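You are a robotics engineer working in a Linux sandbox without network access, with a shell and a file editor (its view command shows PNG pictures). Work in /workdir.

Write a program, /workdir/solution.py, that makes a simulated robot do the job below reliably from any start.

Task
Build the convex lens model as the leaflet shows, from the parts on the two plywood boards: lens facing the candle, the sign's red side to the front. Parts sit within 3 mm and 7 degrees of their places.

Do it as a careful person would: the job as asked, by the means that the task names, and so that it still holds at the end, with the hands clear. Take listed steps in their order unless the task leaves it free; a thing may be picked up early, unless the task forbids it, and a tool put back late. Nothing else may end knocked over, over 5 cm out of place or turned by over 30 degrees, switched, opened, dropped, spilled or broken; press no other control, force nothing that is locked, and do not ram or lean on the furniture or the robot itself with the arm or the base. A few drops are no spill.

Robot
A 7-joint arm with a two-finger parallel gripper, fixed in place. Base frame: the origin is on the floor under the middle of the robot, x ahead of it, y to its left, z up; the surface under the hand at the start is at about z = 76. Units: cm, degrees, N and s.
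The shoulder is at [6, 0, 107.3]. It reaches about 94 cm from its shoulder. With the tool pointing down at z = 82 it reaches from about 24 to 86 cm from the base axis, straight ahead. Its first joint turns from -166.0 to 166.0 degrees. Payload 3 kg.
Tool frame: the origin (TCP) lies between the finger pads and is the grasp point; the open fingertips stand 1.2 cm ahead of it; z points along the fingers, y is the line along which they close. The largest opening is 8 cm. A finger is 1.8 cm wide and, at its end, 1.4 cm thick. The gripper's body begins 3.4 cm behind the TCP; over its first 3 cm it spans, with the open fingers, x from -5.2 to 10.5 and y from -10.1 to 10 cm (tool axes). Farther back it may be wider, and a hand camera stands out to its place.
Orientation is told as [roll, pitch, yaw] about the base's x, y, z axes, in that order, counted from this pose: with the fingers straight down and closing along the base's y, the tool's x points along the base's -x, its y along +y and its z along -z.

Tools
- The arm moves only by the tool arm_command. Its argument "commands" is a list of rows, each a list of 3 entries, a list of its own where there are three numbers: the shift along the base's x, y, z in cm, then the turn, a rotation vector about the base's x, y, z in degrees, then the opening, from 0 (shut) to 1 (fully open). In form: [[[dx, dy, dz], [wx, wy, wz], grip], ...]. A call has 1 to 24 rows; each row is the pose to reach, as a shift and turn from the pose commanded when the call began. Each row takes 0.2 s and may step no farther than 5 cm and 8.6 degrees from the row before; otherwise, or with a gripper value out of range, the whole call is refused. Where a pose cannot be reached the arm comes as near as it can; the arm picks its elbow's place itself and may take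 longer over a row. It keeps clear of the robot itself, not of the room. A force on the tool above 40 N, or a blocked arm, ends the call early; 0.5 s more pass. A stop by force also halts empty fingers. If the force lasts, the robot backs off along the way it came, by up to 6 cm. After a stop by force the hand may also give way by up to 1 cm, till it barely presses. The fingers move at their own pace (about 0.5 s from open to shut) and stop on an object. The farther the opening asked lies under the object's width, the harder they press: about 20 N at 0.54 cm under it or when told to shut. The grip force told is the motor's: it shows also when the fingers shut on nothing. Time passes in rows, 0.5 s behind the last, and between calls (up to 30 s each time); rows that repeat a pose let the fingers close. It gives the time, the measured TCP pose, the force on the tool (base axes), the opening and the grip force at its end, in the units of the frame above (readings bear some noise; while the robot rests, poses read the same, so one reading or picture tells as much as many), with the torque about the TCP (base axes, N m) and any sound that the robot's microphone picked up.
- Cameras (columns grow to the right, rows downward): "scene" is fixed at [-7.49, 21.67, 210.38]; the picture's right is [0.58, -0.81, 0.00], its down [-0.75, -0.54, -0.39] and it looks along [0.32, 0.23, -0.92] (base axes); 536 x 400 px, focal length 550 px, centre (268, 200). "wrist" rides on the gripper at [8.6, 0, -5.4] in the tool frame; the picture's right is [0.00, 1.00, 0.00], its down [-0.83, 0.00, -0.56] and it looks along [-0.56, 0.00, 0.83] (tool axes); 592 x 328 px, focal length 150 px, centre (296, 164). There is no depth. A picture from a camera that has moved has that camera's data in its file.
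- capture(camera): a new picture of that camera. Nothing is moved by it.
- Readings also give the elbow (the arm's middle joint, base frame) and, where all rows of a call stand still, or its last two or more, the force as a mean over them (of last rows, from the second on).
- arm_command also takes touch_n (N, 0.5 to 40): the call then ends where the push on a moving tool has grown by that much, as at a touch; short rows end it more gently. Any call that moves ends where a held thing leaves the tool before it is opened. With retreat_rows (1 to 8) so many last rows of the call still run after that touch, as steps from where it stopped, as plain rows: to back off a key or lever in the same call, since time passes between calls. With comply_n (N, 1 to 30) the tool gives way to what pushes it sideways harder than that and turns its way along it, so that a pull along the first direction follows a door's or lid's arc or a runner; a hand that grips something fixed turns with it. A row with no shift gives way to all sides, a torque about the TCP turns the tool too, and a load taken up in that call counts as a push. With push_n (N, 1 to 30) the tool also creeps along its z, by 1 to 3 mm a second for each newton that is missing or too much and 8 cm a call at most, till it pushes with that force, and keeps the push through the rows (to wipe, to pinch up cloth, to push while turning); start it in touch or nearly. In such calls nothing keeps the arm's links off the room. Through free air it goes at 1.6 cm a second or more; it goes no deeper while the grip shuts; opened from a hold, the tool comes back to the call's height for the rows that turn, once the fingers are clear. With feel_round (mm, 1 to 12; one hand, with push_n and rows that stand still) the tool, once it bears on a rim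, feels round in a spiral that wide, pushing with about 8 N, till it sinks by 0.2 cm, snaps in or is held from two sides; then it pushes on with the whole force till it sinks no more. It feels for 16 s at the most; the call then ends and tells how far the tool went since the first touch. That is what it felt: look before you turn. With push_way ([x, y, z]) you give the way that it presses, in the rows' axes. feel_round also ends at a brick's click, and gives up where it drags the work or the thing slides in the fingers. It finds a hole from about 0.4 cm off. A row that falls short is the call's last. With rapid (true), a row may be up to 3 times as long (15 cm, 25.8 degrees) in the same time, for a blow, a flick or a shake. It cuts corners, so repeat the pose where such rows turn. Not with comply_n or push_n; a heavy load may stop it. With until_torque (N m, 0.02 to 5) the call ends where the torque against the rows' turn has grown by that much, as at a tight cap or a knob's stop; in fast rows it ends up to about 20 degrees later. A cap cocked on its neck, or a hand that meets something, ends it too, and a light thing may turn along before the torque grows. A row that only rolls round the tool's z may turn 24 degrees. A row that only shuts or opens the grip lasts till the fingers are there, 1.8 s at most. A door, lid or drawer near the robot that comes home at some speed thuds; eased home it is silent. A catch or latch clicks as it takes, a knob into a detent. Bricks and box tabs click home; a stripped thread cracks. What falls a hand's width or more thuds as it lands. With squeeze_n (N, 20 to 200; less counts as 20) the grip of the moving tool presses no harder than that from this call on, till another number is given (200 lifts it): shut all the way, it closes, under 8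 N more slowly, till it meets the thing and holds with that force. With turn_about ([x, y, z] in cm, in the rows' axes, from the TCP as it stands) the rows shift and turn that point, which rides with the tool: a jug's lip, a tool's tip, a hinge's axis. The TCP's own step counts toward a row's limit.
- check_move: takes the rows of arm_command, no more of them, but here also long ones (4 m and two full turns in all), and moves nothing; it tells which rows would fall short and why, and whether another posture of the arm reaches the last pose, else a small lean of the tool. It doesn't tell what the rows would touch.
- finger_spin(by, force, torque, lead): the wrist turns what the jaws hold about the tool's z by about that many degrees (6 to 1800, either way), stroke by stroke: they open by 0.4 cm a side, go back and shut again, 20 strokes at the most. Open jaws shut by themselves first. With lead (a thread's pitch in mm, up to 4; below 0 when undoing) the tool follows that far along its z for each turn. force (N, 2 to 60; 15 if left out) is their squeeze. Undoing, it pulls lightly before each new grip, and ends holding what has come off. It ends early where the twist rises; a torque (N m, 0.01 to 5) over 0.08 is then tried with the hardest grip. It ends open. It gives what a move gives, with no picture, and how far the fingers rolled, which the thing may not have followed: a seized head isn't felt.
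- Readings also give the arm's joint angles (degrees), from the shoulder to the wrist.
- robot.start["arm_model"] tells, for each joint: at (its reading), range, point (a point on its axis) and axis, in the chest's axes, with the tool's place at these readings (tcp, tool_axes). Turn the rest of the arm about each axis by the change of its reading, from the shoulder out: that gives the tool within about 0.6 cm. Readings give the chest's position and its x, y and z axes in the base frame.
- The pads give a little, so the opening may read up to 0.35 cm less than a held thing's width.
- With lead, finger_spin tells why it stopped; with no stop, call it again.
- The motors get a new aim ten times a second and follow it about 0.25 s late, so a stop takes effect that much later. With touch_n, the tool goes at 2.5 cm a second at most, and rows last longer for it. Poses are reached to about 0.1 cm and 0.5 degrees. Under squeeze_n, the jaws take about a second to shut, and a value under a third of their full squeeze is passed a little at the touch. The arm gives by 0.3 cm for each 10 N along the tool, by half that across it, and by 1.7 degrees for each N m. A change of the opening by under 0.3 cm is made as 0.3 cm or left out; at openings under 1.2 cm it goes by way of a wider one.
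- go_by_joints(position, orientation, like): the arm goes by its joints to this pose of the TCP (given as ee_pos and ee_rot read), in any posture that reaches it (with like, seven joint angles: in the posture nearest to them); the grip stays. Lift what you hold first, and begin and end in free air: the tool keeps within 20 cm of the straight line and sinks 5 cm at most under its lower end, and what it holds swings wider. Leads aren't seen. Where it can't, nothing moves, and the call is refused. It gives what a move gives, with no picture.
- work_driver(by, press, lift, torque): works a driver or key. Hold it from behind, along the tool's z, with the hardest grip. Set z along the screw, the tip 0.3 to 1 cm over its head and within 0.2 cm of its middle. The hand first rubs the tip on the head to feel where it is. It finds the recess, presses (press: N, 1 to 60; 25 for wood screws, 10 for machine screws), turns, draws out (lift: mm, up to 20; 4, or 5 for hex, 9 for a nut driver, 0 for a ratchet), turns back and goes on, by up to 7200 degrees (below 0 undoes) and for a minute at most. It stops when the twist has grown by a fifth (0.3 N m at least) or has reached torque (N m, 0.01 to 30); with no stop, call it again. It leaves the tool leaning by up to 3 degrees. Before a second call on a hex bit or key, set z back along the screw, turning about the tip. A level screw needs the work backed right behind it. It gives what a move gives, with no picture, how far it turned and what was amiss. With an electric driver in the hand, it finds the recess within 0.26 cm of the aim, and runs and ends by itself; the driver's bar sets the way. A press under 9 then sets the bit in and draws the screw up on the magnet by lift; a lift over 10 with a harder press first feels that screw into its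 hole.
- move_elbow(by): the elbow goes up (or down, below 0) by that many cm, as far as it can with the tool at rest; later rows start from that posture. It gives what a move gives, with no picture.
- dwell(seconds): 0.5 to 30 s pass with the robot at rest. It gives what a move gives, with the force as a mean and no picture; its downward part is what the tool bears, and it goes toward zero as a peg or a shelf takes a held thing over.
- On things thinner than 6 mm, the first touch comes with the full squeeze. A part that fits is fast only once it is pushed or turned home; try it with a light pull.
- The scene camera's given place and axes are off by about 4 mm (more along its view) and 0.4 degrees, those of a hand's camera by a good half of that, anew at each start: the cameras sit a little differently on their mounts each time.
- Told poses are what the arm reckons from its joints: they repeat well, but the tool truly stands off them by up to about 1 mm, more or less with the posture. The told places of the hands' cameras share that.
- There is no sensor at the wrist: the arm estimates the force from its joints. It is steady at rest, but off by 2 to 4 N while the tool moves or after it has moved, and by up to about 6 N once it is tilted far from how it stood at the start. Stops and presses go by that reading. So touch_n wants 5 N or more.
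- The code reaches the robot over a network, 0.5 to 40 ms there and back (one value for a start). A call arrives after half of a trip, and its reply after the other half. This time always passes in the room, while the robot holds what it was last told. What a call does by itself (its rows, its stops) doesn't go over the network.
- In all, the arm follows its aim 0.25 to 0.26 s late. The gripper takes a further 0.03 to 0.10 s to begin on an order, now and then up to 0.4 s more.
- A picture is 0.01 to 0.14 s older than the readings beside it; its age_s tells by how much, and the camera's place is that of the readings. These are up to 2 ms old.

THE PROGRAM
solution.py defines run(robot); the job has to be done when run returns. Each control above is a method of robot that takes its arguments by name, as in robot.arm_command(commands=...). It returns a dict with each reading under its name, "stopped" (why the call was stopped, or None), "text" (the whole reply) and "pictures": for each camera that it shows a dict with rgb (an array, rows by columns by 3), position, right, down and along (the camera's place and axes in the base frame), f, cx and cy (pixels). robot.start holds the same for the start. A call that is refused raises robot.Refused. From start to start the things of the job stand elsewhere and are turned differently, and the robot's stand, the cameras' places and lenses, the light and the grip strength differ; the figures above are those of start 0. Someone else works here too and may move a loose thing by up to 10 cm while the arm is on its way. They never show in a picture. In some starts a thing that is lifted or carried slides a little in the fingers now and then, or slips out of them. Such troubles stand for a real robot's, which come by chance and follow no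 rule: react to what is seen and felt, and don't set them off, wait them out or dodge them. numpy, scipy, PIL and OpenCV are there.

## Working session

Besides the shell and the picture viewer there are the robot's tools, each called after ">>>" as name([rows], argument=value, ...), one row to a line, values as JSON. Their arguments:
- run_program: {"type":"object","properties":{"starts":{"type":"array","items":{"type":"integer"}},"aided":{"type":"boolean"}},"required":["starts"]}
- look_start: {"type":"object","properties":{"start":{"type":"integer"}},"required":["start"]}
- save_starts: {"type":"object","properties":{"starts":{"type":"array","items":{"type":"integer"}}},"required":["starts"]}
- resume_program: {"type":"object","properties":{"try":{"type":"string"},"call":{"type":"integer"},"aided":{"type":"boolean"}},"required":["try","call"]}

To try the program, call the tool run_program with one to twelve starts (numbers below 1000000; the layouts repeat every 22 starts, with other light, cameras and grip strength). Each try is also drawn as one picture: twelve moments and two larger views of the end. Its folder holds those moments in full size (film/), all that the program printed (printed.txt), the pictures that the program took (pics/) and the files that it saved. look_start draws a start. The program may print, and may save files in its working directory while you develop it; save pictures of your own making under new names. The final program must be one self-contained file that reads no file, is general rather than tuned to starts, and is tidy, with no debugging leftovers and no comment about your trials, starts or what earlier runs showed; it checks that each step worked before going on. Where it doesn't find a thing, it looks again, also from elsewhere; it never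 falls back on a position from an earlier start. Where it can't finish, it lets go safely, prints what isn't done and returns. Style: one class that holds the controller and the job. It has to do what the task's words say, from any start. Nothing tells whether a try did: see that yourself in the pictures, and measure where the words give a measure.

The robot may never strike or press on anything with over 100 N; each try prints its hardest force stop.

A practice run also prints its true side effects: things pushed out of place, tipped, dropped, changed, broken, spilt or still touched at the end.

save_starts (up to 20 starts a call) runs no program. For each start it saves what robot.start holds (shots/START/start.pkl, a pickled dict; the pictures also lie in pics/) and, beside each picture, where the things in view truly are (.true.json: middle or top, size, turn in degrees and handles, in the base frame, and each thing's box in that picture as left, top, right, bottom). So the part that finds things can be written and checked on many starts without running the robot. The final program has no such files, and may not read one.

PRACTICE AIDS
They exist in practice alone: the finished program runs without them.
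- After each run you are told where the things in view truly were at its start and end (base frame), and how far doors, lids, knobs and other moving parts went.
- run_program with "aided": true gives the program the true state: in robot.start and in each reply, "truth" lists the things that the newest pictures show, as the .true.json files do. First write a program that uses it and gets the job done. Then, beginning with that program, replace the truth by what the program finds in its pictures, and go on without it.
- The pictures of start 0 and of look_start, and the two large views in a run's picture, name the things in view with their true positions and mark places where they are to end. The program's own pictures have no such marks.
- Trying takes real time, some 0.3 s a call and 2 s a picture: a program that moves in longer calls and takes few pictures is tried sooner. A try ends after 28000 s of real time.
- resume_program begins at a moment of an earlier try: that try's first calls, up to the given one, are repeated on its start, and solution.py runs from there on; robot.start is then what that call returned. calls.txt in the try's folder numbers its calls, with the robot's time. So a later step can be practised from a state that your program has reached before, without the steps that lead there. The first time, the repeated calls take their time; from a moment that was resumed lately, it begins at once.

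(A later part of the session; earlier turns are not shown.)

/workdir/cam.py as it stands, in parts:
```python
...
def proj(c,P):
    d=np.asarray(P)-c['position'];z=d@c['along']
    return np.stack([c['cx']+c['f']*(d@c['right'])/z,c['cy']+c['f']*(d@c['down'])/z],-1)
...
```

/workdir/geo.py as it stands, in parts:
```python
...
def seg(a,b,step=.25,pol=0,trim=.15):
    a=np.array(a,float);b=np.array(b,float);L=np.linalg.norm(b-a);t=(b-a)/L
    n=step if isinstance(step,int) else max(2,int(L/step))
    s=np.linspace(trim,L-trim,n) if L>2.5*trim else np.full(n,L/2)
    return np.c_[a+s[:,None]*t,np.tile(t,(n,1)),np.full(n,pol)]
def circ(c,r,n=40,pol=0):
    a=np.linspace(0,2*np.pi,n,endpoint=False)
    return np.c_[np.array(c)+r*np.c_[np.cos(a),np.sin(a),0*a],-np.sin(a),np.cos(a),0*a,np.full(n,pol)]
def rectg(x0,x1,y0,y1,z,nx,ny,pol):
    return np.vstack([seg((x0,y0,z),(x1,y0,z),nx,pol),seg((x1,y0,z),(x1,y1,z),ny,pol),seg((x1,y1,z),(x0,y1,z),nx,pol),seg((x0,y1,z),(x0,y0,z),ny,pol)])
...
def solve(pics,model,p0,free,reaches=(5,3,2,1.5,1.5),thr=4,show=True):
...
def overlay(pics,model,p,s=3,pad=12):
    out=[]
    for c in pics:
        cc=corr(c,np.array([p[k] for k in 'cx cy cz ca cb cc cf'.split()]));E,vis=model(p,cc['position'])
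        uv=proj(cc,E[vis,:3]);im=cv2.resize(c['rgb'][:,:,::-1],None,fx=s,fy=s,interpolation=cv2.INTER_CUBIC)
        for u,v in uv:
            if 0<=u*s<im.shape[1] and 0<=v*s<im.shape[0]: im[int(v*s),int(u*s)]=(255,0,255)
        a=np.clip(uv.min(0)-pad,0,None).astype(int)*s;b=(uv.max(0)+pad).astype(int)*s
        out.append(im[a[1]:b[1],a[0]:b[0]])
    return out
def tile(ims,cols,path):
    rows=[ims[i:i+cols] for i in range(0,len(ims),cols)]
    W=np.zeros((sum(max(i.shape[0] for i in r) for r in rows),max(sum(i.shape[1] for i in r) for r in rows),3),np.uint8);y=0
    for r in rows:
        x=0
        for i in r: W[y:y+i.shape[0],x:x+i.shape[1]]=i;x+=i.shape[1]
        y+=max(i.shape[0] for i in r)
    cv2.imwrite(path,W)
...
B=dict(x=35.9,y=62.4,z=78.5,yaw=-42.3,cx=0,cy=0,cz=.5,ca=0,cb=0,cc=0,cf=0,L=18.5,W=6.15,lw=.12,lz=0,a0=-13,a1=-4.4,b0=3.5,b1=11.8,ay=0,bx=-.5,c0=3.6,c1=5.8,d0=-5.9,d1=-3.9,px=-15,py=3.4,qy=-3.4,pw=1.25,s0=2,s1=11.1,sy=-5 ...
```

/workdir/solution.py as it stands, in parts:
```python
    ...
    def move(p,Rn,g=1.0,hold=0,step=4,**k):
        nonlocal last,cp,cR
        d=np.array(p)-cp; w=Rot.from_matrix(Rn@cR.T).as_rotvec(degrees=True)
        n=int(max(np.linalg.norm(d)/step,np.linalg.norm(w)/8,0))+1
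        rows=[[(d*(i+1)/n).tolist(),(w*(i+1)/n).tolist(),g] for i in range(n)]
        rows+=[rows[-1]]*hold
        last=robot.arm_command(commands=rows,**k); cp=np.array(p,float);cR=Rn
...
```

```bash
cd /workdir
mkdir -p src; cat > src/a_math.py <<'E'
"""Builds the convex lens model: finds the parts with the hand camera, then sets them in the leaflet's order.

Poses are 4 x 4 matrices, often stacked; lengths are in cm and angles in degrees.
"""
from itertools import product
from types import SimpleNamespace

import cv2
import numpy as np
from scipy.spatial.transform import Rotation

X, Y, Z = np.eye(3)


def unit(v):
    return v / (np.linalg.norm(v, axis=-1, keepdims=True) + 1e-12)


def dot(a, b):
    return (a * b).sum(-1)


def frame(axes=np.eye(3), origin=np.zeros(3)):
    axes, origin = np.asarray(axes, float), np.asarray(origin, float)
    pose = np.zeros(np.broadcast_shapes(axes.shape[:-2], origin.shape[:-1]) + (4, 4))
    pose[..., :3, :3], pose[..., :3, 3], pose[..., 3, 3] = axes, origin, 1
    return pose


def shift(x, y=None, z=None):
    return frame(origin=x if y is None else np.stack(np.broadcast_arrays(x, y, z), -1))


def turn(axis, angle=1.0):
    vector = np.asarray(angle, float)[..., None] * axis
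    axes = Rotation.from_rotvec(vector.reshape(-1, 3), degrees=True).as_matrix()
    return frame(axes.reshape(vector.shape + (3,)))


def invert(pose):
    axes = np.swapaxes(pose[..., :3, :3], -1, -2)
    return frame(axes, -(axes @ pose[..., :3, 3:])[..., 0])


def carry(pose, points):
    return np.asarray(points) @ np.swapaxes(pose[..., :3, :3], -1, -2) + pose[..., None, :3, 3]


def chain(*stacks):
    """Every product of one pose from each stack."""
    poses = np.eye(4)[None]
    for stack in stacks:
        poses = (poses[:, None] @ np.reshape(stack, (-1, 4, 4))).reshape(-1, 4, 4)
    return poses


def turn_between(a, b):
    """The rotation vector, in the outer frame's axes, that takes pose a to pose b."""
    return Rotation.from_matrix(b[..., :3, :3] @ np.swapaxes(a[..., :3, :3], -1, -2)).as_rotvec(degrees=True)


def angle_between(a, b):
    return np.degrees(np.arccos(np.clip(dot(unit(a), unit(b)), -1, 1)))


def heading(pose):
    return np.degrees(np.arctan2(pose[..., 1, 0], pose[..., 0, 0]))


def box(xs, ys, zs, pose=np.eye(4)):
    """A box is its pose, with its half sizes in the bottom row."""
    spans = np.array([xs, ys, zs], float)
    solid = pose @ shift(spans.mean(1))
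    solid[3, :3] = np.abs(spans[:, 1] - spans[:, 0]) / 2
    return solid


def prism(radius, zs):
    """An eight-sided prism round a circle, as four boxes."""
    return [box((-radius, radius), (-.42 * radius, .42 * radius), zs, turn(Z, a)) for a in (0, 45, 90, 135)]


def carry_boxes(pose, boxes):
    moved = pose[..., None, :, :] @ frame(boxes[..., :3, :3], boxes[..., :3, 3])
    moved[..., 3, :3] = boxes[..., 3, :3]
    return moved


def box_gaps(movers, fixed, limit):
    """The gap, up to limit, between each of the movers and the nearest fixed box; overlaps are negative."""
    a = movers.reshape(-1, 4, 4)
    gaps, radius = np.full(len(a), float(limit)), np.linalg.norm(a[:, 3, :3], axis=1)
    one, two = [1, 2, 0], [2, 0, 1]
    for b in fixed:
        t, hb = (a[:, :3, 3] - b[:3, 3]) @ b[:3, :3], b[3, :3]
        near = np.flatnonzero(np.linalg.norm(np.maximum(np.abs(t) - hb, 0), axis=1) < radius + limit)
        if not len(near):
            continue
        t, ha, r = t[near], a[near, 3, :3], b[:3, :3].T @ a[near, :3, :3]
        q = np.abs(r)
        faces = np.maximum(np.abs(t) - hb - dot(q, ha[:, None]),
                           np.abs((t[:, :, None] * r).sum(1)) - ha - hb @ q).max(1)
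        span = (hb[one, None] * q[:, two] + hb[two, None] * q[:, one]
                + ha[:, None, one] * q[:, :, two] + ha[:, None, two] * q[:, :, one])
        apart = np.abs(t[:, two, None] * r[:, one] - t[:, one, None] * r[:, two]) - span
        edges = np.where(q < .995, apart / np.sqrt(np.maximum(1 - q * q, 1e-3)), -np.inf).max((1, 2))
        gaps[near] = np.minimum(gaps[near], np.maximum(faces, edges))
    return gaps.reshape(movers.shape[:-2])


def hidden(eye, points, boxes, slack=.25):
    """Whether one of the boxes stands between the eye and each point."""
    blocked = np.zeros(points.shape[:-1], bool)
    sight = np.linalg.norm(points - eye, axis=-1)
    for b in boxes:
        start, ray = (eye - b[:3, 3]) @ b[:3, :3], (points - eye) @ b[:3, :3] + 1e-9
        low, high = (-b[3, :3] - start) / ray, (b[3, :3] - start) / ray
        enter, leave = np.minimum(low, high).max(-1), np.maximum(low, high).min(-1)
        blocked |= (enter < leave) & (leave > 0) & (enter < 1 - slack / sight)
    return blocked


E
cat > src/c_arm.py <<'E'
class LensModelBuilder:
    """The controller and the job."""

    def __init__(self, robot):
        self.robot = robot
        self.reading = robot.start
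        self.aim = self.tool()
        self.opening = MAX_OPENING
        joints = np.array(robot.start["arm_model"]["point"]) + robot.start["chest position"]
        self.shoulder = joints[1]
        self.upper_arm = np.linalg.norm(joints[3] - joints[1])
        self.forearm = np.linalg.norm(joints[4] - joints[3])
        self.mount = invert(self.tool()) @ self.camera_pose(robot.start["pictures"]["wrist"])
        self.mount_error = np.eye(4)
        self.table = 76.0
        self.things = {name: SimpleNamespace(name=name, kind=name.split()[-1], shape=SHAPES[name.split()[-1]],
                                             pose=None, done=False) for name in FIXTURES + PARTS}
        self.held = None
        self.in_hand = None
        self.random = np.random.default_rng(0)

    # ------------------------------------------------------------------ the arm and the room it moves in

    def tool(self):
        axes = Rotation.from_euler("xyz", self.reading["ee_rot"], degrees=True).as_matrix()
        return frame(axes, self.reading["ee_pos"]) @ DOWN

    def wrist(self, places, pointing):
        """With the elbow up: the wrist's place, the forearm's axis and the way from the wrist to the last joint."""
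        last = places - HAND_LENGTH * pointing
        axis = unit((last - self.shoulder) * (1, 1, 0)) + .3 * Z
        for _ in range(8):
            offset = unit(axis - dot(axis, pointing)[..., None] * pointing)
            arm = last - WRIST_OFFSET * offset - self.shoulder
            reach = np.linalg.norm(arm, axis=-1)
            corner = (reach ** 2 + self.forearm ** 2 - self.upper_arm ** 2) / (2 * reach * self.forearm)
            pitch = np.arcsin(arm[..., 2] / reach) - np.arccos(np.clip(corner, -1, 1)) - np.radians(FOREARM_CRANK)
            axis = unit(arm * (1, 1, 0)) * np.cos(pitch)[..., None] + np.sin(pitch)[..., None] * Z
        return arm + self.shoulder, axis, offset

    def posture(self, poses):
        """How the arm stands at these tool poses, and the strain of it: infinite where it shouldn't go."""
        pointing = poses[..., :3, 2]
        place, axis, offset = self.wrist(poses[..., :3, 3], pointing)
        reach = np.linalg.norm(place - self.shoulder, axis=-1)
        bend = angle_between(axis, pointing)
        twist = np.degrees(np.arctan2(dot(offset, poses[..., :3, 1]), -dot(offset, poses[..., :3, 0])))
        twist = (twist + 225) % 360 - 225
        hinge = np.cross(pointing, offset)
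        roll = angle_between(hinge, np.cross(axis, Z))
        strain = (np.maximum(reach - 68.5, 0) / 2.5 + np.maximum(22 - bend, 0) / 12
                  + np.maximum(np.abs(twist + 45) - 120, 0) / 30 + np.maximum(roll - 60, 0) / 40)
        fine = (reach < 71.2) & (reach > 28) & (bend > 9) & (np.abs(twist + 45) < 148) & (roll < 100)
        return SimpleNamespace(strain=np.where(fine, strain, np.inf), twist=twist,
                               link=frame(np.stack([offset, hinge, pointing], -1), place),
                               forearm=frame(np.stack([axis, hinge, np.cross(axis, hinge)], -1), place))

    @staticmethod
    def hand_boxes(opening):
        w = opening / 2
        fingers = [box((-half, half), (side * (w + near), side * (w + far)), zs) for side in (-1, 1)
                   for half, near, far, zs in FINGER]
        return np.array(fingers + HAND)

    def obstacles(self, without=()):
        """Boxes round all that is known to stand on the table, and the table."""
        boxes = [box((-200, 200), (-200, 200), (self.table - 20, self.table))[None]]
        for thing in self.things.values():
            if thing.pose is not None and thing is not self.held and all(thing is not t for t in without):
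                boxes.append(carry_boxes(thing.pose, thing.shape.boxes))
        return np.concatenate(boxes)

    def clearance(self, poses, opening, obstacles, limit=2.0):
        """The least gap between the obstacles and the fingers, hand and wrist, less each one's margin."""
        arm = self.posture(poses)
        hand = self.hand_boxes(opening)
        boxes = np.concatenate([carry_boxes(poses, hand), carry_boxes(arm.link, WRIST),
                                carry_boxes(arm.forearm, FOREARM)], -3)
        margins = np.where(np.arange(boxes.shape[-3]) < 2 * len(FINGER), FINGER_MARGIN, BODY_MARGIN)
        return np.minimum((box_gaps(boxes, obstacles, limit + BODY_MARGIN) - margins).min(-1), limit)

    @staticmethod
    def line(a, b, step=1.0, degrees=4.0):
        """Poses from a (left out) to b, the TCP going straight."""
        way, vector = b[:3, 3] - a[:3, 3], turn_between(a, b)
        count = int(max(np.linalg.norm(way) / step, np.linalg.norm(vector) / degrees)) + 1
        s = np.arange(1, count + 1) / count
        return frame(turn(vector, s)[:, :3, :3] @ a[:3, :3], a[:3, 3] + s[:, None] * way)

    def sweep(self, a, b):
        """Poses from a (left out) to b, going round the shoulder, with the last joint turning evenly."""
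        ends = np.stack([a, b])
        arms = ends[:, :3, 3] - self.shoulder
        bearings = np.degrees(np.arctan2(arms[:, 1], arms[:, 0]))
        local = turn(Z, -bearings) @ shift(-self.shoulder) @ ends
        twists = self.posture(ends).twist
        count = int(max(np.linalg.norm(arms[1] - arms[0]) / 1.2, np.ptp(twists) / 3.5, np.ptp(bearings) / 2,
                        angle_between(a[:3, 2], b[:3, 2]) / 3.5)) + 1
        s = np.arange(1, count + 1) / count
        mixed = (shift(self.shoulder) @ turn(Z, np.interp(s, (0, 1), bearings))
                 @ (local[0] + s[:, None, None] * (local[1] - local[0])))
        places, pointing = mixed[:, :3, 3], unit(mixed[:, :3, 2])
        offset = self.wrist(places, pointing)[2]
        axes = np.stack([-offset, np.cross(offset, pointing), pointing], -1)
        return frame(axes, places) @ turn(Z, np.interp(s, (0, 1), twists))

    def route(self, start, goal):
        """A clear way between two tool poses: direct, else over the top, drawn in toward the robot if need be."""
        obstacles = self.obstacles()

        def room(poses):
            gaps = self.clearance(poses, self.opening, obstacles)
            if self.held is not None:
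                load = carry_boxes(poses @ self.in_hand, self.held.shape.boxes)
                gaps = np.minimum(gaps, box_gaps(load, obstacles, 2.0).min(-1))
            return gaps

        def raised(pose, height, inward, upright):
            back = unit((self.shoulder - pose[:3, 3]) * (1, 1, 0))
            lean = np.cross(pose[:3, 2], -Z)
            axes = turn(unit(lean), upright * angle_between(pose[:3, 2], -Z)) @ pose
            return frame(axes[:3, :3], pose[:3, 3] + inward * back + max(height - pose[2, 3], 0) * Z)

        ends = np.stack([start, goal])
        at_ends, best = room(ends), (-np.inf, None)
        top = ends[:, 2, 3].max()
        heights = [top, top + 3] + [h for h in self.table + np.array([13, 18, 24, 32]) if h > top + 4]
        for way in [None] + sorted(product(heights, (0, 4, 9, 18), (0, 1)), key=lambda w: w[0] + w[1] + 6 * w[2]):
            if way is None:
                path = self.sweep(start, goal)
            else:
                a, b = raised(start, *way), raised(goal, *way)
                path = np.concatenate([self.line(start, a), self.sweep(a, b), self.line(b, goal)])
            gone = (np.linalg.norm(path[:, None, :3, 3] - ends[:, :3, 3], axis=-1)
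                    + .15 * np.linalg.norm([turn_between(end, path) for end in ends], axis=-1).T)
            if np.isinf(self.posture(path).strain[gone[:, 0] > 4]).any():
                continue
            spare = (room(path) - np.minimum((at_ends - .1 + .15 * gone).min(1), 1.2)).min()
            if spare >= 0:
                return path
            best = max(best, (spare, path), key=lambda b: b[0])
        return best[1] if best[0] > -.5 else None

    def command(self, path, hold=0, **options):
        """Sends poses to the arm, in as many calls as it takes. Tells why it stopped early, if it did."""
        path = np.concatenate([path] + [path[-1:]] * hold)
        for first in range(0, len(path), 24):
            poses = path[first:first + 24]
            rows = [[way.tolist(), vector.tolist(), float(np.clip(self.opening / MAX_OPENING, 0, 1))]
                    for way, vector in zip(poses[:, :3, 3] - self.aim[:3, 3], turn_between(self.aim, poses))]
            self.reading = self.robot.arm_command(commands=rows, **options)
            trouble = self.reading["stopped"] or ("out of reach" if "out of reach" in self.reading["text"] else None)
            self.aim = self.tool() if trouble else poses[-1]
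            if trouble:
                return trouble
        return None

    def follow(self, path):
        """Moves through free air along a finely sampled path."""
        rows, last = [], self.aim
        for here, beyond in zip(path, path[1:]):
            if (np.linalg.norm(beyond[:3, 3] - last[:3, 3]) > 3.5 or np.linalg.norm(turn_between(last, beyond)) > 8
                    or angle_between(here[:3, 3] - last[:3, 3], beyond[:3, 3] - here[:3, 3]) > 30):
                rows.extend(self.line(last, here, 4.5, 8.3))
                last = here
        rows.extend(self.line(last, path[-1], 4.5, 8.3))
        trouble = self.command(np.array(rows))
        if trouble:
            raise RuntimeError(f"the arm stopped on its way: {trouble}")
        # The arm's own aim isn't told; the readings scatter round it.
        now = self.tool()
        self.aim = frame((turn(turn_between(self.aim, now), .2) @ self.aim)[:3, :3],
                         .8 * self.aim[:3, 3] + .2 * now[:3, 3])

    def travel(self, goal):
        path = self.route(self.aim, goal)
        if path is None:
            raise RuntimeError("no clear way was found")
        self.follow(path)
        if abs(self.reading["joint angles"][2]) > 22:
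            self.reading = self.robot.move_elbow(by=12)

    @staticmethod
    def camera_pose(shot):
        return frame(np.stack([shot["right"], shot["down"], shot["along"]], -1), shot["position"])

E
cat > src/b_const.py <<'E'
# The hand, in the tool's frame, and the wrist
DOWN = turn(Y, 180)
MAX_OPENING = 8.0
HAND_LENGTH, WRIST_OFFSET, FOREARM_CRANK = 20.7, 8.8, 12.1
FINGER_MARGIN, BODY_MARGIN = .1, .35
FINGER = [(.9, 0, 1.45, (-.6, 1.2)), (1.0, .6, 2.1, (-1.5, -.6)), (1.05, 1.0, 2.65, (-3.4, -1.5))]
HAND = [box((-2.2, 2.2), (-10.2, 10.2), (-5.2, -3.4)), box((-3.1, 3.1), (-10.4, 10.4), (-10.3, -5.2)),
        box((-5.2, -2.5), (-1.9, 1.9), (-10, -4.7)), box((3, 8.2), (-1, 1), (-10, -6.6)),
        box((-1.3, 1.3), (-1.4, 1.4), (-1.3, 1.3), shift(8.9, 0, -6.35) @ turn(Y, -34)),
        box((-8.8, 4.6), (-4.6, 4.6), (-16, -10.3))]
WRIST = np.array([box((-4.8, 13.3), (-5.5, 5.5), (-7.5, 5.5))])
FOREARM = np.array([box((-28, 5.2), (-12, 12), (-5.5, 5.5))])

FIXTURES = ["base", "screen board", "lens board", "leaflet"]
PARTS = ["first block", "second block", "screen", "cup", "lens", "cap", "candle", "sign"]
def _s(*b): return SimpleNamespace(boxes=np.array(b))
def _c(a,b,c): return _s(box((-a/2,a/2),(-b/2,b/2),(-c/2,c/2)))
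SHAPES = dict(base=_c(37,12.5,3.7),board=_c(19,18,1.6),leaflet=_s(box((-21,21),(0,3),(-1,30),shift(0,-9.65,-12.5)@turn(X,-30))),
  block=_c(2.4,2.4,3.2),screen=_c(11,.3,11.5),sign=_c(9,.3,5),cup=_c(7,7,7.6),lens=_c(5,.8,5),cap=_c(3.2,3.2,1.8),candle=_c(1.3,1.3,7.2))


E
cat src/a_math.py src/b_const.py src/c_arm.py > main.py
python3 - <<'E'
import pickle,numpy as np
from main import *
np.set_printoptions(precision=2,suppress=True)
st=pickle.load(open('shots/19/start.pkl','rb'))
b=LensModelBuilder(SimpleNamespace(start=st))
print(b.shoulder,b.upper_arm,b.forearm);print(b.mount)
log=pickle.load(open('runs/007_start19/log.pkl','rb'))
for p,R,r in [log[i] for i in (0,1,2,9,10,13,16,17,18,19,26,31)]:
    a=b.posture(frame(R,p));print(np.round(r['joint angles']),a.twist.round(),a.strain.round(2),(a.forearm[:3,0]@R[:,2]).round(2))
A=frame(log[12][1],log[12][0]);B=frame(log[19][1],log[19][0])
print(np.abs(b.sweep(A,B)[-1]-B).max())
for s in range(6):
    st=pickle.load(open(f'shots/{s}/start.pkl','rb'));b=LensModelBuilder(SimpleNamespace(start=st));print(b.mount[:3,3],turn_between(np.eye(4),b.mount))
E
```

```text
[  6.01   0.02 107.31] 32.66293618154989 39.28193732493346
[[ 0.   -0.83 -0.56  8.6 ]
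 [ 1.    0.    0.    0.06]
 [ 0.   -0.56  0.83 -5.49]
 [ 0.    0.    0.    1.  ]]
[ 70.  13.  30. 126.  -9.  43.   6.] 0.0 0.0 0.74
[ 72.   9.  24. 142. -22.   5.  17.] 1.0 inf 1.0
[140.  20. -47. 148. -26. -32.  30.] -148.0 inf 1.0
[107.   9.  -4. 135. -76.  32. -92.] -92.0 0.41 0.84
[103.  21.  -3. 109.   1.  70. -91.] -90.0 0.0 0.34
[109.  28.  -8. 111.  11.  16.  -8.] 0.0 0.5 0.96
[ 55.  52.  48.  86.   9.  61. -13.] -32.0 0.0 0.29
[102.  42.  12.  82. -54.  77.  34.] 32.0 0.0 0.29
[ 68.  42.  40.  89. -30.  60. -73.] -90.0 0.0 0.56
[  55.   40.   48.  107.  -58.   29. -132.] -170.0 0.66 0.96
[ 95.  46.   3.  89. -21.  -0.  18.] -182.0 inf 0.79
[  77.   53.   33.   75.  -40.   36. -150.] -170.0 0.17 0.86
7.715883487691144e-12
[ 8.52  0.02 -5.49] [-26.79 -26.83  87.1 ]
[ 8.67 -0.01 -5.5 ] [-26.77 -26.86  87.1 ]
[ 8.49  0.02 -5.46] [-26.89 -26.76  87.13]
[ 8.49 -0.03 -5.55] [-26.75 -26.7   87.12]
[ 8.6   0.01 -5.5 ] [-26.83 -26.81  87.01]
[ 8.57  0.07 -5.49] [-26.87 -26.75  87.05]
```

```bash
cd /workdir; cat > src/d_look.py <<'E'
    # ------------------------------------------------------------------ looking

    def viewpoint(self, target, distance, wanted=None, avoid=(), subject=None):
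        """A clear, reachable tool pose that shows the target, from the wanted side or from none seen before."""
        out = unit((target - self.shoulder) * (1, 1, 0))
        turns = chain(turn(np.cross(out, Z), [0, 15, 30]), turn(Z, np.arange(0, 360, 15.)),
                      turn(Y, [-20, 0, 15, 30]), DOWN)
        spots = np.array(list(product((-.55, 0, .55), (-.55, -.25, 0), (1,))))
        poses = np.repeat(turns, len(spots), 0)
        spots = np.tile(spots, (len(turns), 1))
        sides = -unit((poses[:, :3, :3] @ self.mount[:3, :3] @ spots[..., None])[..., 0])
        poses[:, :3, 3] = target + distance * sides - poses[:, :3, :3] @ self.mount[:3, 3]
        arm = self.posture(poses)
        cost = (arm.strain + .4 * np.abs(spots[:, 0]) + .4 * np.abs(spots[:, 1] + .25)
                + angle_between(poses[:, :3, 2], -Z) / 60 + np.abs(arm.twist - self.posture(self.aim).twist) / 300)
        if wanted is not None:
            cost += angle_between(sides, wanted) / 15
        else:
            cost += np.abs(angle_between(sides, Z) - 33) / 20
        for side in avoid:
            cost += np.maximum(55 - angle_between(sides, side), 0) / 15
        order = np.argsort(cost)[:min(np.isfinite(cost).sum(), 900)]
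        order = order[self.clearance(poses[order], self.opening, self.obstacles()) > 1.0]
        around = target + np.array([(0, 0, 0), (1, 0, 0), (-1, 0, 0), (0, 1, 0), (0, -1, 0)])
        eyes = (target + distance * sides[order])[:, None]
        screened = hidden(eyes, around + 0 * eyes, self.obstacles([subject])[1:], 1.0).mean(-1)
        for i in order[np.argsort(cost[order] + 5 * screened)[:12]]:
            if self.route(self.aim, poses[i]) is not None:
                return poses[i]
        return None

E
cat src/a_math.py src/b_const.py src/c_arm.py src/d_look.py > main.py
cat > solution.py <<'E'
import sys,pickle,json; sys.path.insert(0,'/workdir')
from main import *
def run(robot):
    b=LensModelBuilder(robot); T=b.things; log=[]
    def put(n,c,yaw): T[n].pose=shift(np.array(c,float))@turn(Z,yaw)
    put('base',(30.3,42.8,77.85),-45);put('screen board',(9.7,65.8,76.8),-45);put('lens board',(52.8,21.6,76.8),-50);put('leaflet',(70.4,48.1,90.8),-43)
    put('first block',(1.5,70.4,79.2),158);put('second block',(-1.8,59.7,77.2),80);put('screen',(13.8,69.9,82.1),-45);put('sign',(10.1,66.2,78.9),-45)
    put('cup',(53.9,30,81.4),0);put('lens',(46.9,21.8,78.9),-140);put('cap',(57.5,21.4,78.5),0);put('candle',(52.2,14.6,80),0)
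    def see(n,off,d,az,el):
        t=carry(T[n].pose,[off])[0]; w=(turn(Z,az+heading(T[n].pose))@turn(Y,-el))[:3,0]
        p=b.viewpoint(t,d,w,subject=T[n])
        if p is None: print('no view',n,d,az,el); return
        b.travel(p); r=robot.capture(camera='wrist'); log.append((n,b.reading,r['pictures']['wrist']))
    for a in ((-8,12,-90,70),(8,12,-90,70),(0,14,0,60),(0,14,180,60),(-8,13,90,60),(5,13,90,70),(-15,9,0,50),(-15,9,-90,50),(14,9,-90,50),(7,9,180,55)): see('base',(a[0],0,.6),*a[1:])
    for az,el,d in ((0,85,8),(90,55,9),(-90,55,9),(180,55,9),(0,25,12)): see('cup',(0,0,2.5),d,az,el)
    for n in ('lens','cap','candle'):
        for az,el in ((0,80),(90,45),(-90,45),(180,45),(0,45)): see(n,(0,0,.5),9,az,el)
    for n in ('first block','second block'):
        for az,el in ((0,80),(60,45),(-60,45),(180,45)): see(n,(0,0,0),8.5,az,el)
    for az,el in ((-90,45),(90,65),(0,55),(180,55)): see('sign',(0,0,1),11,az,el)
    for az,el in ((-90,35),(90,45),(0,55),(180,55)): see('screen',(0,0,1),15,az,el)
    for w in (8,6,3.2,2.4,1.3,.3):
        b.opening=w;b.command(b.aim[None],3); r=robot.capture(camera='wrist'); log.append(('hand',b.reading,r['pictures']['wrist']))
    pickle.dump(log,open('log.pkl','wb'))
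    print([np.round(l[1]['joint angles'][2]) for l in log])
E
python3 -c "import solution"
```

```text
(no output)
```

>>> run_program(starts=[19])

```text
start 19: the program ran to its end; ended at 178 s after 126 calls; force stops 0; side effects: none; picture: runs/009_start19/film.png
truly, at the start (base frame, cm): lens model base middle [30.3, 42.8, 77.8], turned -45.0 degrees; slotted block middle [1.5, 70.4, 79.2], turned 158.0 degrees; slotted block middle [-1.8, 59.7, 77.2], turned 80.0 degrees; white screen board middle [13.8, 69.9, 82.1], turned -45.0 degrees; red title sign middle [10.1, 66.2, 78.9], turned -45.0 degrees; slit paper cup middle [53.9, 30.0, 81.4], turned -62.0 degrees; round glass lens middle [46.9, 21.8, 78.9], turned -140.0 degrees; green bottle cap middle [57.5, 21.4, 78.5], turned -129.0 degrees; yellow candle middle [52.2, 14.6, 80.0], turned 130.0 degrees; lens parts board middle [52.8, 21.6, 76.8], turned -50.0 degrees; lens model leaflet middle [70.4, 48.1, 90.8], turned -43.0 degrees
truly, at the end (base frame, cm): lens model base middle [30.3, 42.8, 77.8], turned -45.0 degrees; slotted block middle [1.5, 70.4, 79.2], turned 158.0 degrees; slotted block middle [-1.8, 59.7, 77.2], turned 80.0 degrees; white screen board middle [13.8, 69.9, 82.1], turned -45.0 degrees; red title sign middle [10.1, 66.2, 78.9], turned -45.0 degrees; slit paper cup middle [53.9, 30.0, 81.4], turned -62.0 degrees; round glass lens middle [46.9, 21.8, 78.9], turned -140.0 degrees; green bottle cap middle [57.5, 21.4, 78.5], turned -129.0 degrees; yellow candle middle [52.2, 14.6, 80.0], turned 130.0 degrees; screen parts board middle [9.7, 65.8, 76.8], turned -45.0 degrees; gas lighter middle [13.5, 84.4, 77.0], turned -45.0 degrees; candle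 snuffer middle [18.7, 91.5, 77.4], turned -41.0 degrees; candle middle [34.6, 82.7, 80.4], turned -25.0 degrees; steel dish middle [31.1, 97.6, 77.1], turned -45.0 degrees; tealight middle [20.5, 105.4, 77.1], turned -45.0 degrees
truly, parts that move: lighter trigger slides from 0 (shut) to 8 (open) mm: -0 at the start, -0 to -0 on the way, -0 at the end; matchbox tray slides from 0 (shut) to 98 (open) mm: 0 at the start, 0 to 0 on the way, 0 at the end
[np.float64(14.0), np.float64(11.0), np.float64(14.0), np.float64(8.0), np.float64(8.0), np.float64(46.0), np.float64(29.0), np.float64(-16.0), np.float64(41.0), np.float64(-27.0), np.float64(-3.0), np.float64(4.0), np.float64(11.0), np.float64(15.0), np.float64(28.0), np.float64(27.0), np.float64(50.0), np.float64(30.0), np.float64(39.0), np.float64(42.0), np.float64(10.0), np.float64(-0.0), np.float64(14.0), np.float64(11.0), np.float64(-7.0), np.float64(6.0), np.float64(-1.0), np.float64(8.0), np.float64(3.0), np.float64(24.0), np.float64(23.0), np.float64(17.0), np.float64(16.0), np.float64(16.0), np.float64(9.0), np.float64(10.0), np.float64(16.0), np.float64(-6.0), np.float64(-19.0), np.float64(12.0), np.float64(6.0), np.float64(18.0), np.float64(-15.0), np.float64(20.0), np.float64(11.0), np.float64(22.0), np.float64(22.0), np.float64(22.0), np.float64(22.0), np.float64(22.0), np.float64(22.0), np.float64(22.0)]
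```

```bash
cd /workdir; cat > /tmp/c.py <<'E'
import sys;sys.path.insert(0,'/workdir')
from geo import *
import pickle
log=pickle.load(open('runs/009_start19/log.pkl','rb'))
C=dict(cup=(53.9,30,83),lens=(46.9,21.8,79),cap=(57.5,21.4,78.5),candle=(52.2,14.6,80.5))
C['first block']=(1.5,70.4,79.2);C['second block']=(-1.8,59.7,77.2)
ims=[]
for n,r,c in log:
    if n in C:
        u,v=proj(c,np.array(C[n]));h=70 if n in('cup','candle') else 50
        im=cv2.getRectSubPix(c['rgb'][:,:,::-1].copy(),(2*h,2*h),(u,v));ims.append(cv2.resize(im,(280,280),interpolation=cv2.INTER_CUBIC))
tile(ims[:20],5,'v/a.png');tile(ims[20:],4,'v/b.png')
E
python3 /tmp/c.py
```

```text
(no output)
```

View /workdir/v/a.png

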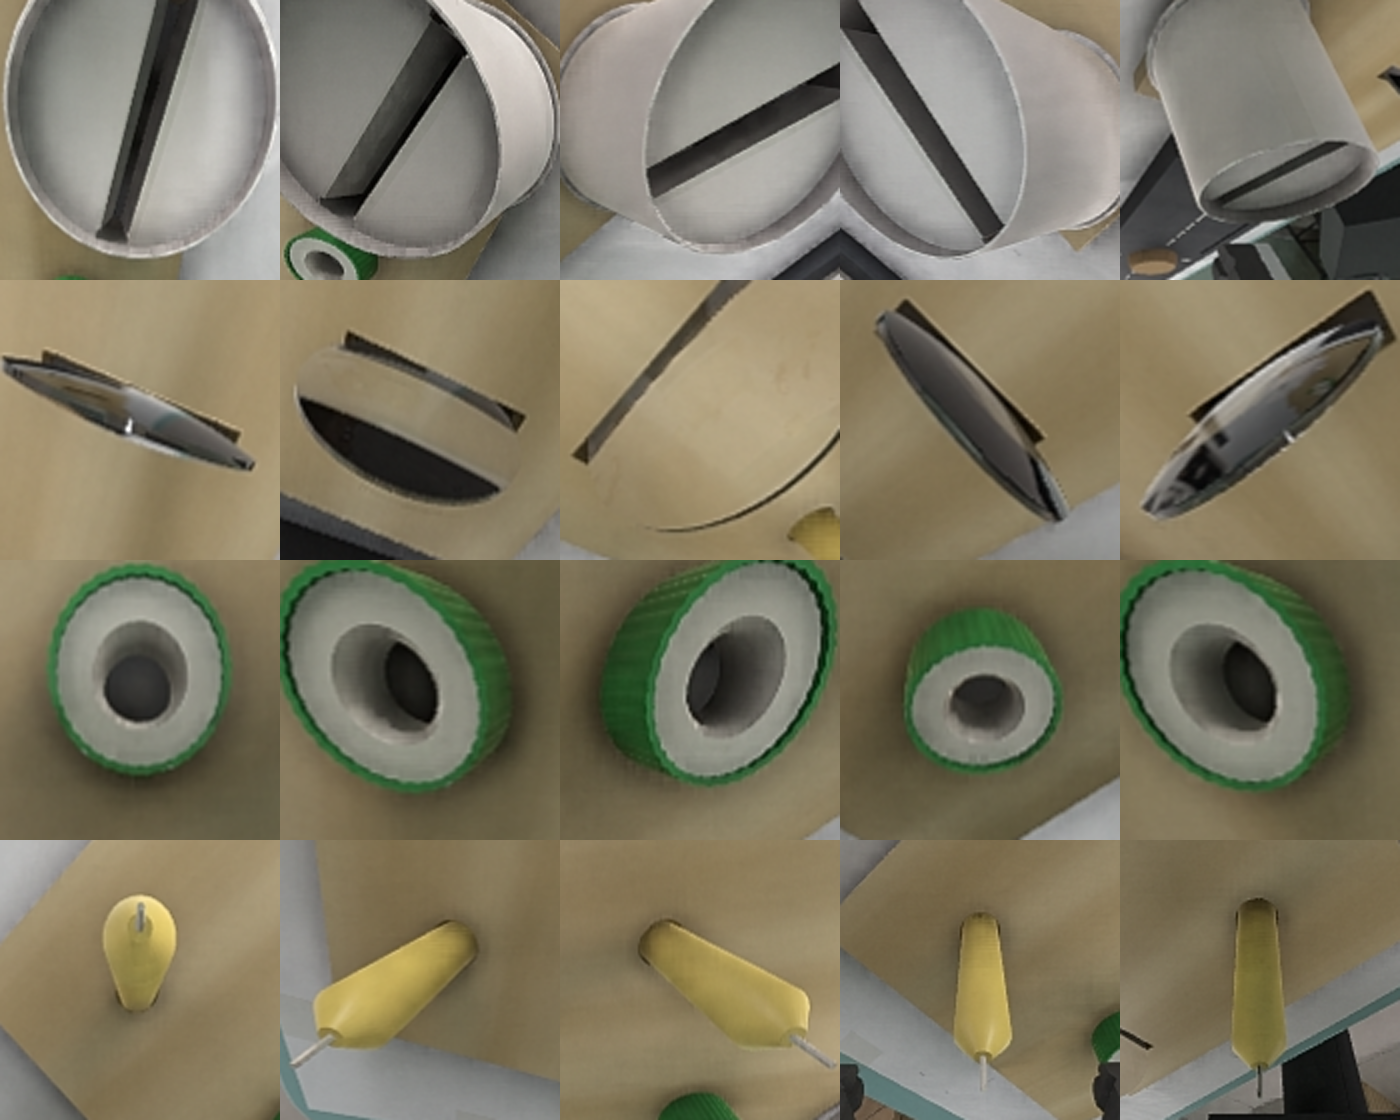

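View /workdir/v/b.png

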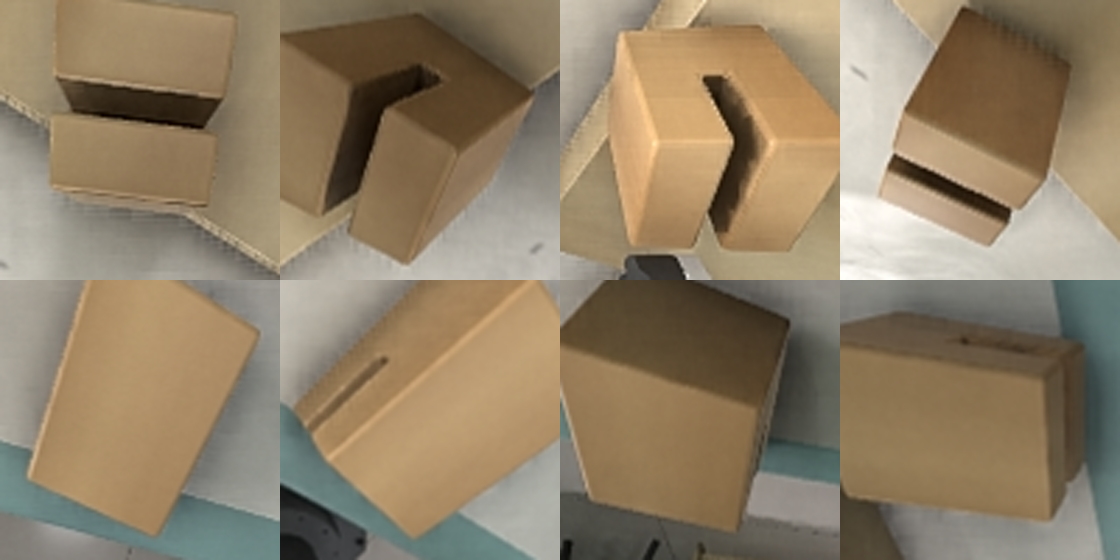

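```bash
cd /workdir; cat > /tmp/g2.py <<'E'
import sys;sys.path.insert(0,'/workdir')
from geo import *
import pickle
log=pickle.load(open('runs/009_start19/log.pkl','rb'))
pic=lambda n:[c for m,r,c in log if m==n]
camk='cx cy cz ca cb cc'.split()
B.update(x=30.3,y=42.8,yaw=-45,cz=0,W=6.25,lw=.1,a0=-13,a1=-4.5,b0=3.5,b1=11.8,c0=3.8,c1=5.85,d0=-5.85,d1=-3.8,sy=-5,s1=11.15,bh=1.2,br=2.7,lz=.03)
p=solve(pic('base'),base,B,['x','y','z','yaw']+camk,(10,8,6,4,2))
g='W lw a0 a1 b0 b1 ay bx c0 c1 d0 d1 px py qy pw s0 s1 sy sw rx_ ry_ rr bh br bR L'.split()
p=solve(pic('base'),base,p,['x','y','z','yaw']+camk+g,(2,1.5))
cam={k:p[k] for k in camk+['cf']};pickle.dump(p,open('/tmp/p19.pkl','wb'))
def sil(lc,r0,z0,r1,z1,n=10):
    d=np.hypot(*lc[:2]);r=r0+(r1-r0)*(lc[2]-z0)/(z1-z0);a=np.arctan2(lc[1],lc[0]);b=np.arccos(np.clip(r/d,-1,1))
    return np.vstack([seg((r0*np.cos(t),r0*np.sin(t),z0),(r1*np.cos(t),r1*np.sin(t),z1),n) for t in(a+b,a-b)]),np.full(2*n,abs(r/d)<1)
def near(E,lc): return ((lc-E[:,:3])[:,:2]*E[:,:2]).sum(1)>0
def inside(E,lc,z,r):
    s=(z-E[:,2])/(lc[2]-E[:,2]);q=E[:,:2]+s[:,None]*(lc[:2]-E[:,:2]);return np.hypot(*q.T)<r
def pack(p,*L): return place(np.vstack([l[0] for l in L]),p),np.concatenate([np.broadcast_to(l[1],len(l[0])) for l in L])
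def cup(p,cam):
    lc=local(cam,p);top=circ((0,0,p['h']),p['rt'],40);bot=circ((0,0,.15),p['rb'],40)
    sl=rectg(-p['sl'],p['sl'],-p['sw'],p['sw'],p['sz'],12,2,-1)
    return pack(p,(top,~near(top,lc)),(bot,near(bot,lc)),sil(lc,p['r0'],.5,p['rt'],p['h']),(sl,inside(sl,lc,p['h'],p['rt']-.15)))
def cap(p,cam):
    lc=local(cam,p);top=circ((0,0,p['h']),p['r'],30);bot=circ((0,0,0),p['r'],30);hole=circ((0,0,p['hz']),p['hr'],24,-1);hb=circ((0,0,p['bz']),p['br'],24,-1)
    return pack(p,(top,~near(top,lc)),(bot,near(bot,lc)),sil(lc,p['r'],0,p['r'],p['h'],4),(hole,True),(circ((0,0,p['hz']),p['wr'],24,1),True),(hb,inside(hb,lc,p['hz'],p['br']-.05)))
def candle(p,cam):
    lc=local(cam,p);h=circ((0,0,1.2),p['hr'],16,-1)
    return pack(p,sil(lc,p['r'],1.5,p['r'],p['h']),sil(lc,p['r'],p['h'],.22,p['h2'],4),sil(lc,.05,p['h2']+.2,.05,p['h2']+.7,3),(h,near(h,lc)))
def block(p,cam):
    lc=local(cam,p);a=p['a'];h=p['h'];w=p['w'];d=p['d'];L=[]
    for s in(-1,1):
        for t in (-1,1): L.append((seg((s*a,t*a,0),(s*a,t*a,h),8),(s*lc[0]>a)!=(t*lc[1]>a)))
        L+=[(seg((-a,s*a,h),(a,s*a,h),8),s*lc[1]<a),(seg((s*a,-a,h),(s*a,a,h),8),s*lc[0]<a)]
        for t in(-1,1):
            L+=[(seg((-a,t*w,h),(a,t*w,h),8) if p['ax'] else seg((t*w,-a,h),(t*w,a,h),8),True)]
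            L+=[(seg((s*a,t*w,h),(s*a,t*w,h-d),5),s*lc[0]>a+1) if p['ax'] else (seg((t*w,s*a,h),(t*w,s*a,h-d),5),s*lc[1]>a+1)]
        L+=[(seg((s*a,-w,h-d),(s*a,w,h-d),3,trim=.08),s*lc[0]>a+1) if p['ax'] else (seg((-w,s*a,h-d),(w,s*a,h-d),3,trim=.08),s*lc[1]>a+1)]
    return pack(p,*L)
def lens(p,cam):
    lc=local(cam,p);c=circ((0,0,0),p['r'],50);c=c[:,[0,2,1,3,5,4,6]];c[:,2]+=p['cz_'];c[:,1]=-np.sign(lc[1])*p['t']
    sl=rectg(-p['sl'],p['sl'],-p['sw'],p['sw'],0,12,3,-1)
    return pack(p,(c,(c[:,2]>1.5)&(abs(lc[1])>2)),(sl,(sl[:,1]*lc[1]>0)))
out=[]
for n,m,q,fr in [('cup',cup,dict(x=53.9,y=30,z=77.6,yaw=28,h=7.6,rt=2.4,rb=3.5,r0=3.3,sl=2.1,sw=.25,sz=7.1),'h rt rb r0 sl sw sz'),
   ('cap',cap,dict(x=57.5,y=21.4,z=77.6,yaw=0,h=1.8,r=1.6,hz=1.75,hr=.8,wr=1.4,bz=.3,br=.7),'h r hz hr wr bz br'),
   ('candle',candle,dict(x=52.2,y=14.6,z=76.4,yaw=0,r=.65,h=5.8,h2=6.4,hr=.72),'r h h2 hr'),
   ('first block',block,dict(x=1.5,y=70.4,z=77.6,yaw=158,a=1.2,h=3.2,w=.2,d=1.7,ax=0),'a h w d'),
   ('lens',lens,dict(x=46.9,y=21.8,z=77.6,yaw=-50+90,r=2.5,cz_=1.3,t=.1,sl=2.3,sw=.4),'r cz_ sl sw')]:
    q.update(cam);print(n)
    q=solve(pic(n),m,q,['x','y','yaw'],(8,5),show=False)
    q=solve(pic(n),m,q,['x','y','yaw']+fr.split(),(6,4,3,2,2))
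    o=overlay(pic(n),m,q,3,6)
    out+=[cv2.resize(i,None,fx=330/max(i.shape),fy=330/max(i.shape),interpolation=cv2.INTER_AREA) for i in (o[0],o[1],o[3])]
tile(out,5,'v/a.png')
E
sed -i 's/im\[int(v\*s),int(u\*s)\]=(255,0,255)/cv2.circle(im,(int(u*s),int(v*s)),1,(255,0,255),-1)/' geo.py; rm v/a.png; python3 /tmp/g2.py
```

```text
n 2371 med 0.281 {'x': 30.306, 'y': 42.896, 'z': 78.349, 'yaw': -44.636, 'cx': -0.008, 'cy': 0.06, 'cz': 0.138, 'ca': -0.064, 'cb': 0.053, 'cc': 0.293}
n 2402 med 0.197 {'x': 30.324, 'y': 42.878, 'z': 78.353, 'yaw': -44.626, 'cx': -0.008, 'cy': 0.065, 'cz': 0.131, 'ca': -0.056, 'cb': 0.06, 'cc': 0.296, 'W': 6.247, 'lw': 0.076, 'a0': -13.055, 'a1': -4.513, 'b0': 3.447, 'b1': 11.831, 'ay': 0.004, 'bx': -0.531, 'c0': 3.8, 'c1': 5.84, 'd0': -5.827, 'd1': -3.791, 'px': -15.038, 'py': 3.394, 'qy': -3.403, 'pw': 1.262, 's0': 1.995, 's1': 11.184, 'sy': -5.008, 'sw': 0.195, 'rx_': 14.003, 'ry_': -0.001, 'rr': 1.677, 'bh': 1.09, 'br': 2.748, 'bR': 2.896, 'L': 18.513}
cup
n 268 med 0.424 {'x': 53.863, 'y': 30.089, 'yaw': 26.136, 'h': 7.615, 'rt': 2.498, 'rb': 3.522, 'r0': 3.313, 'sl': 2.41, 'sw': 0.169, 'sz': 7.252}
cap
n 477 med 0.476 {'x': 57.393, 'y': 21.432, 'yaw': -2.2, 'h': 1.625, 'r': 1.477, 'hz': 1.705, 'hr': 0.817, 'wr': 1.434, 'bz': 0.556, 'br': 0.6}
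candle
n 169 med 0.262 {'x': 52.174, 'y': 14.616, 'yaw': 0.007, 'r': 0.658, 'h': 5.643, 'h2': 6.867, 'hr': 0.753}
first block
n 301 med 0.422 {'x': 1.502, 'y': 70.417, 'yaw': 158.435, 'a': 1.153, 'h': 3.148, 'w': 0.207, 'd': 1.565}
lens
n 110 med 0.155 {'x': 46.845, 'y': 21.926, 'yaw': 40.23, 'r': 2.546, 'cz_': 1.201, 'sl': 2.406, 'sw': 0.413}
```

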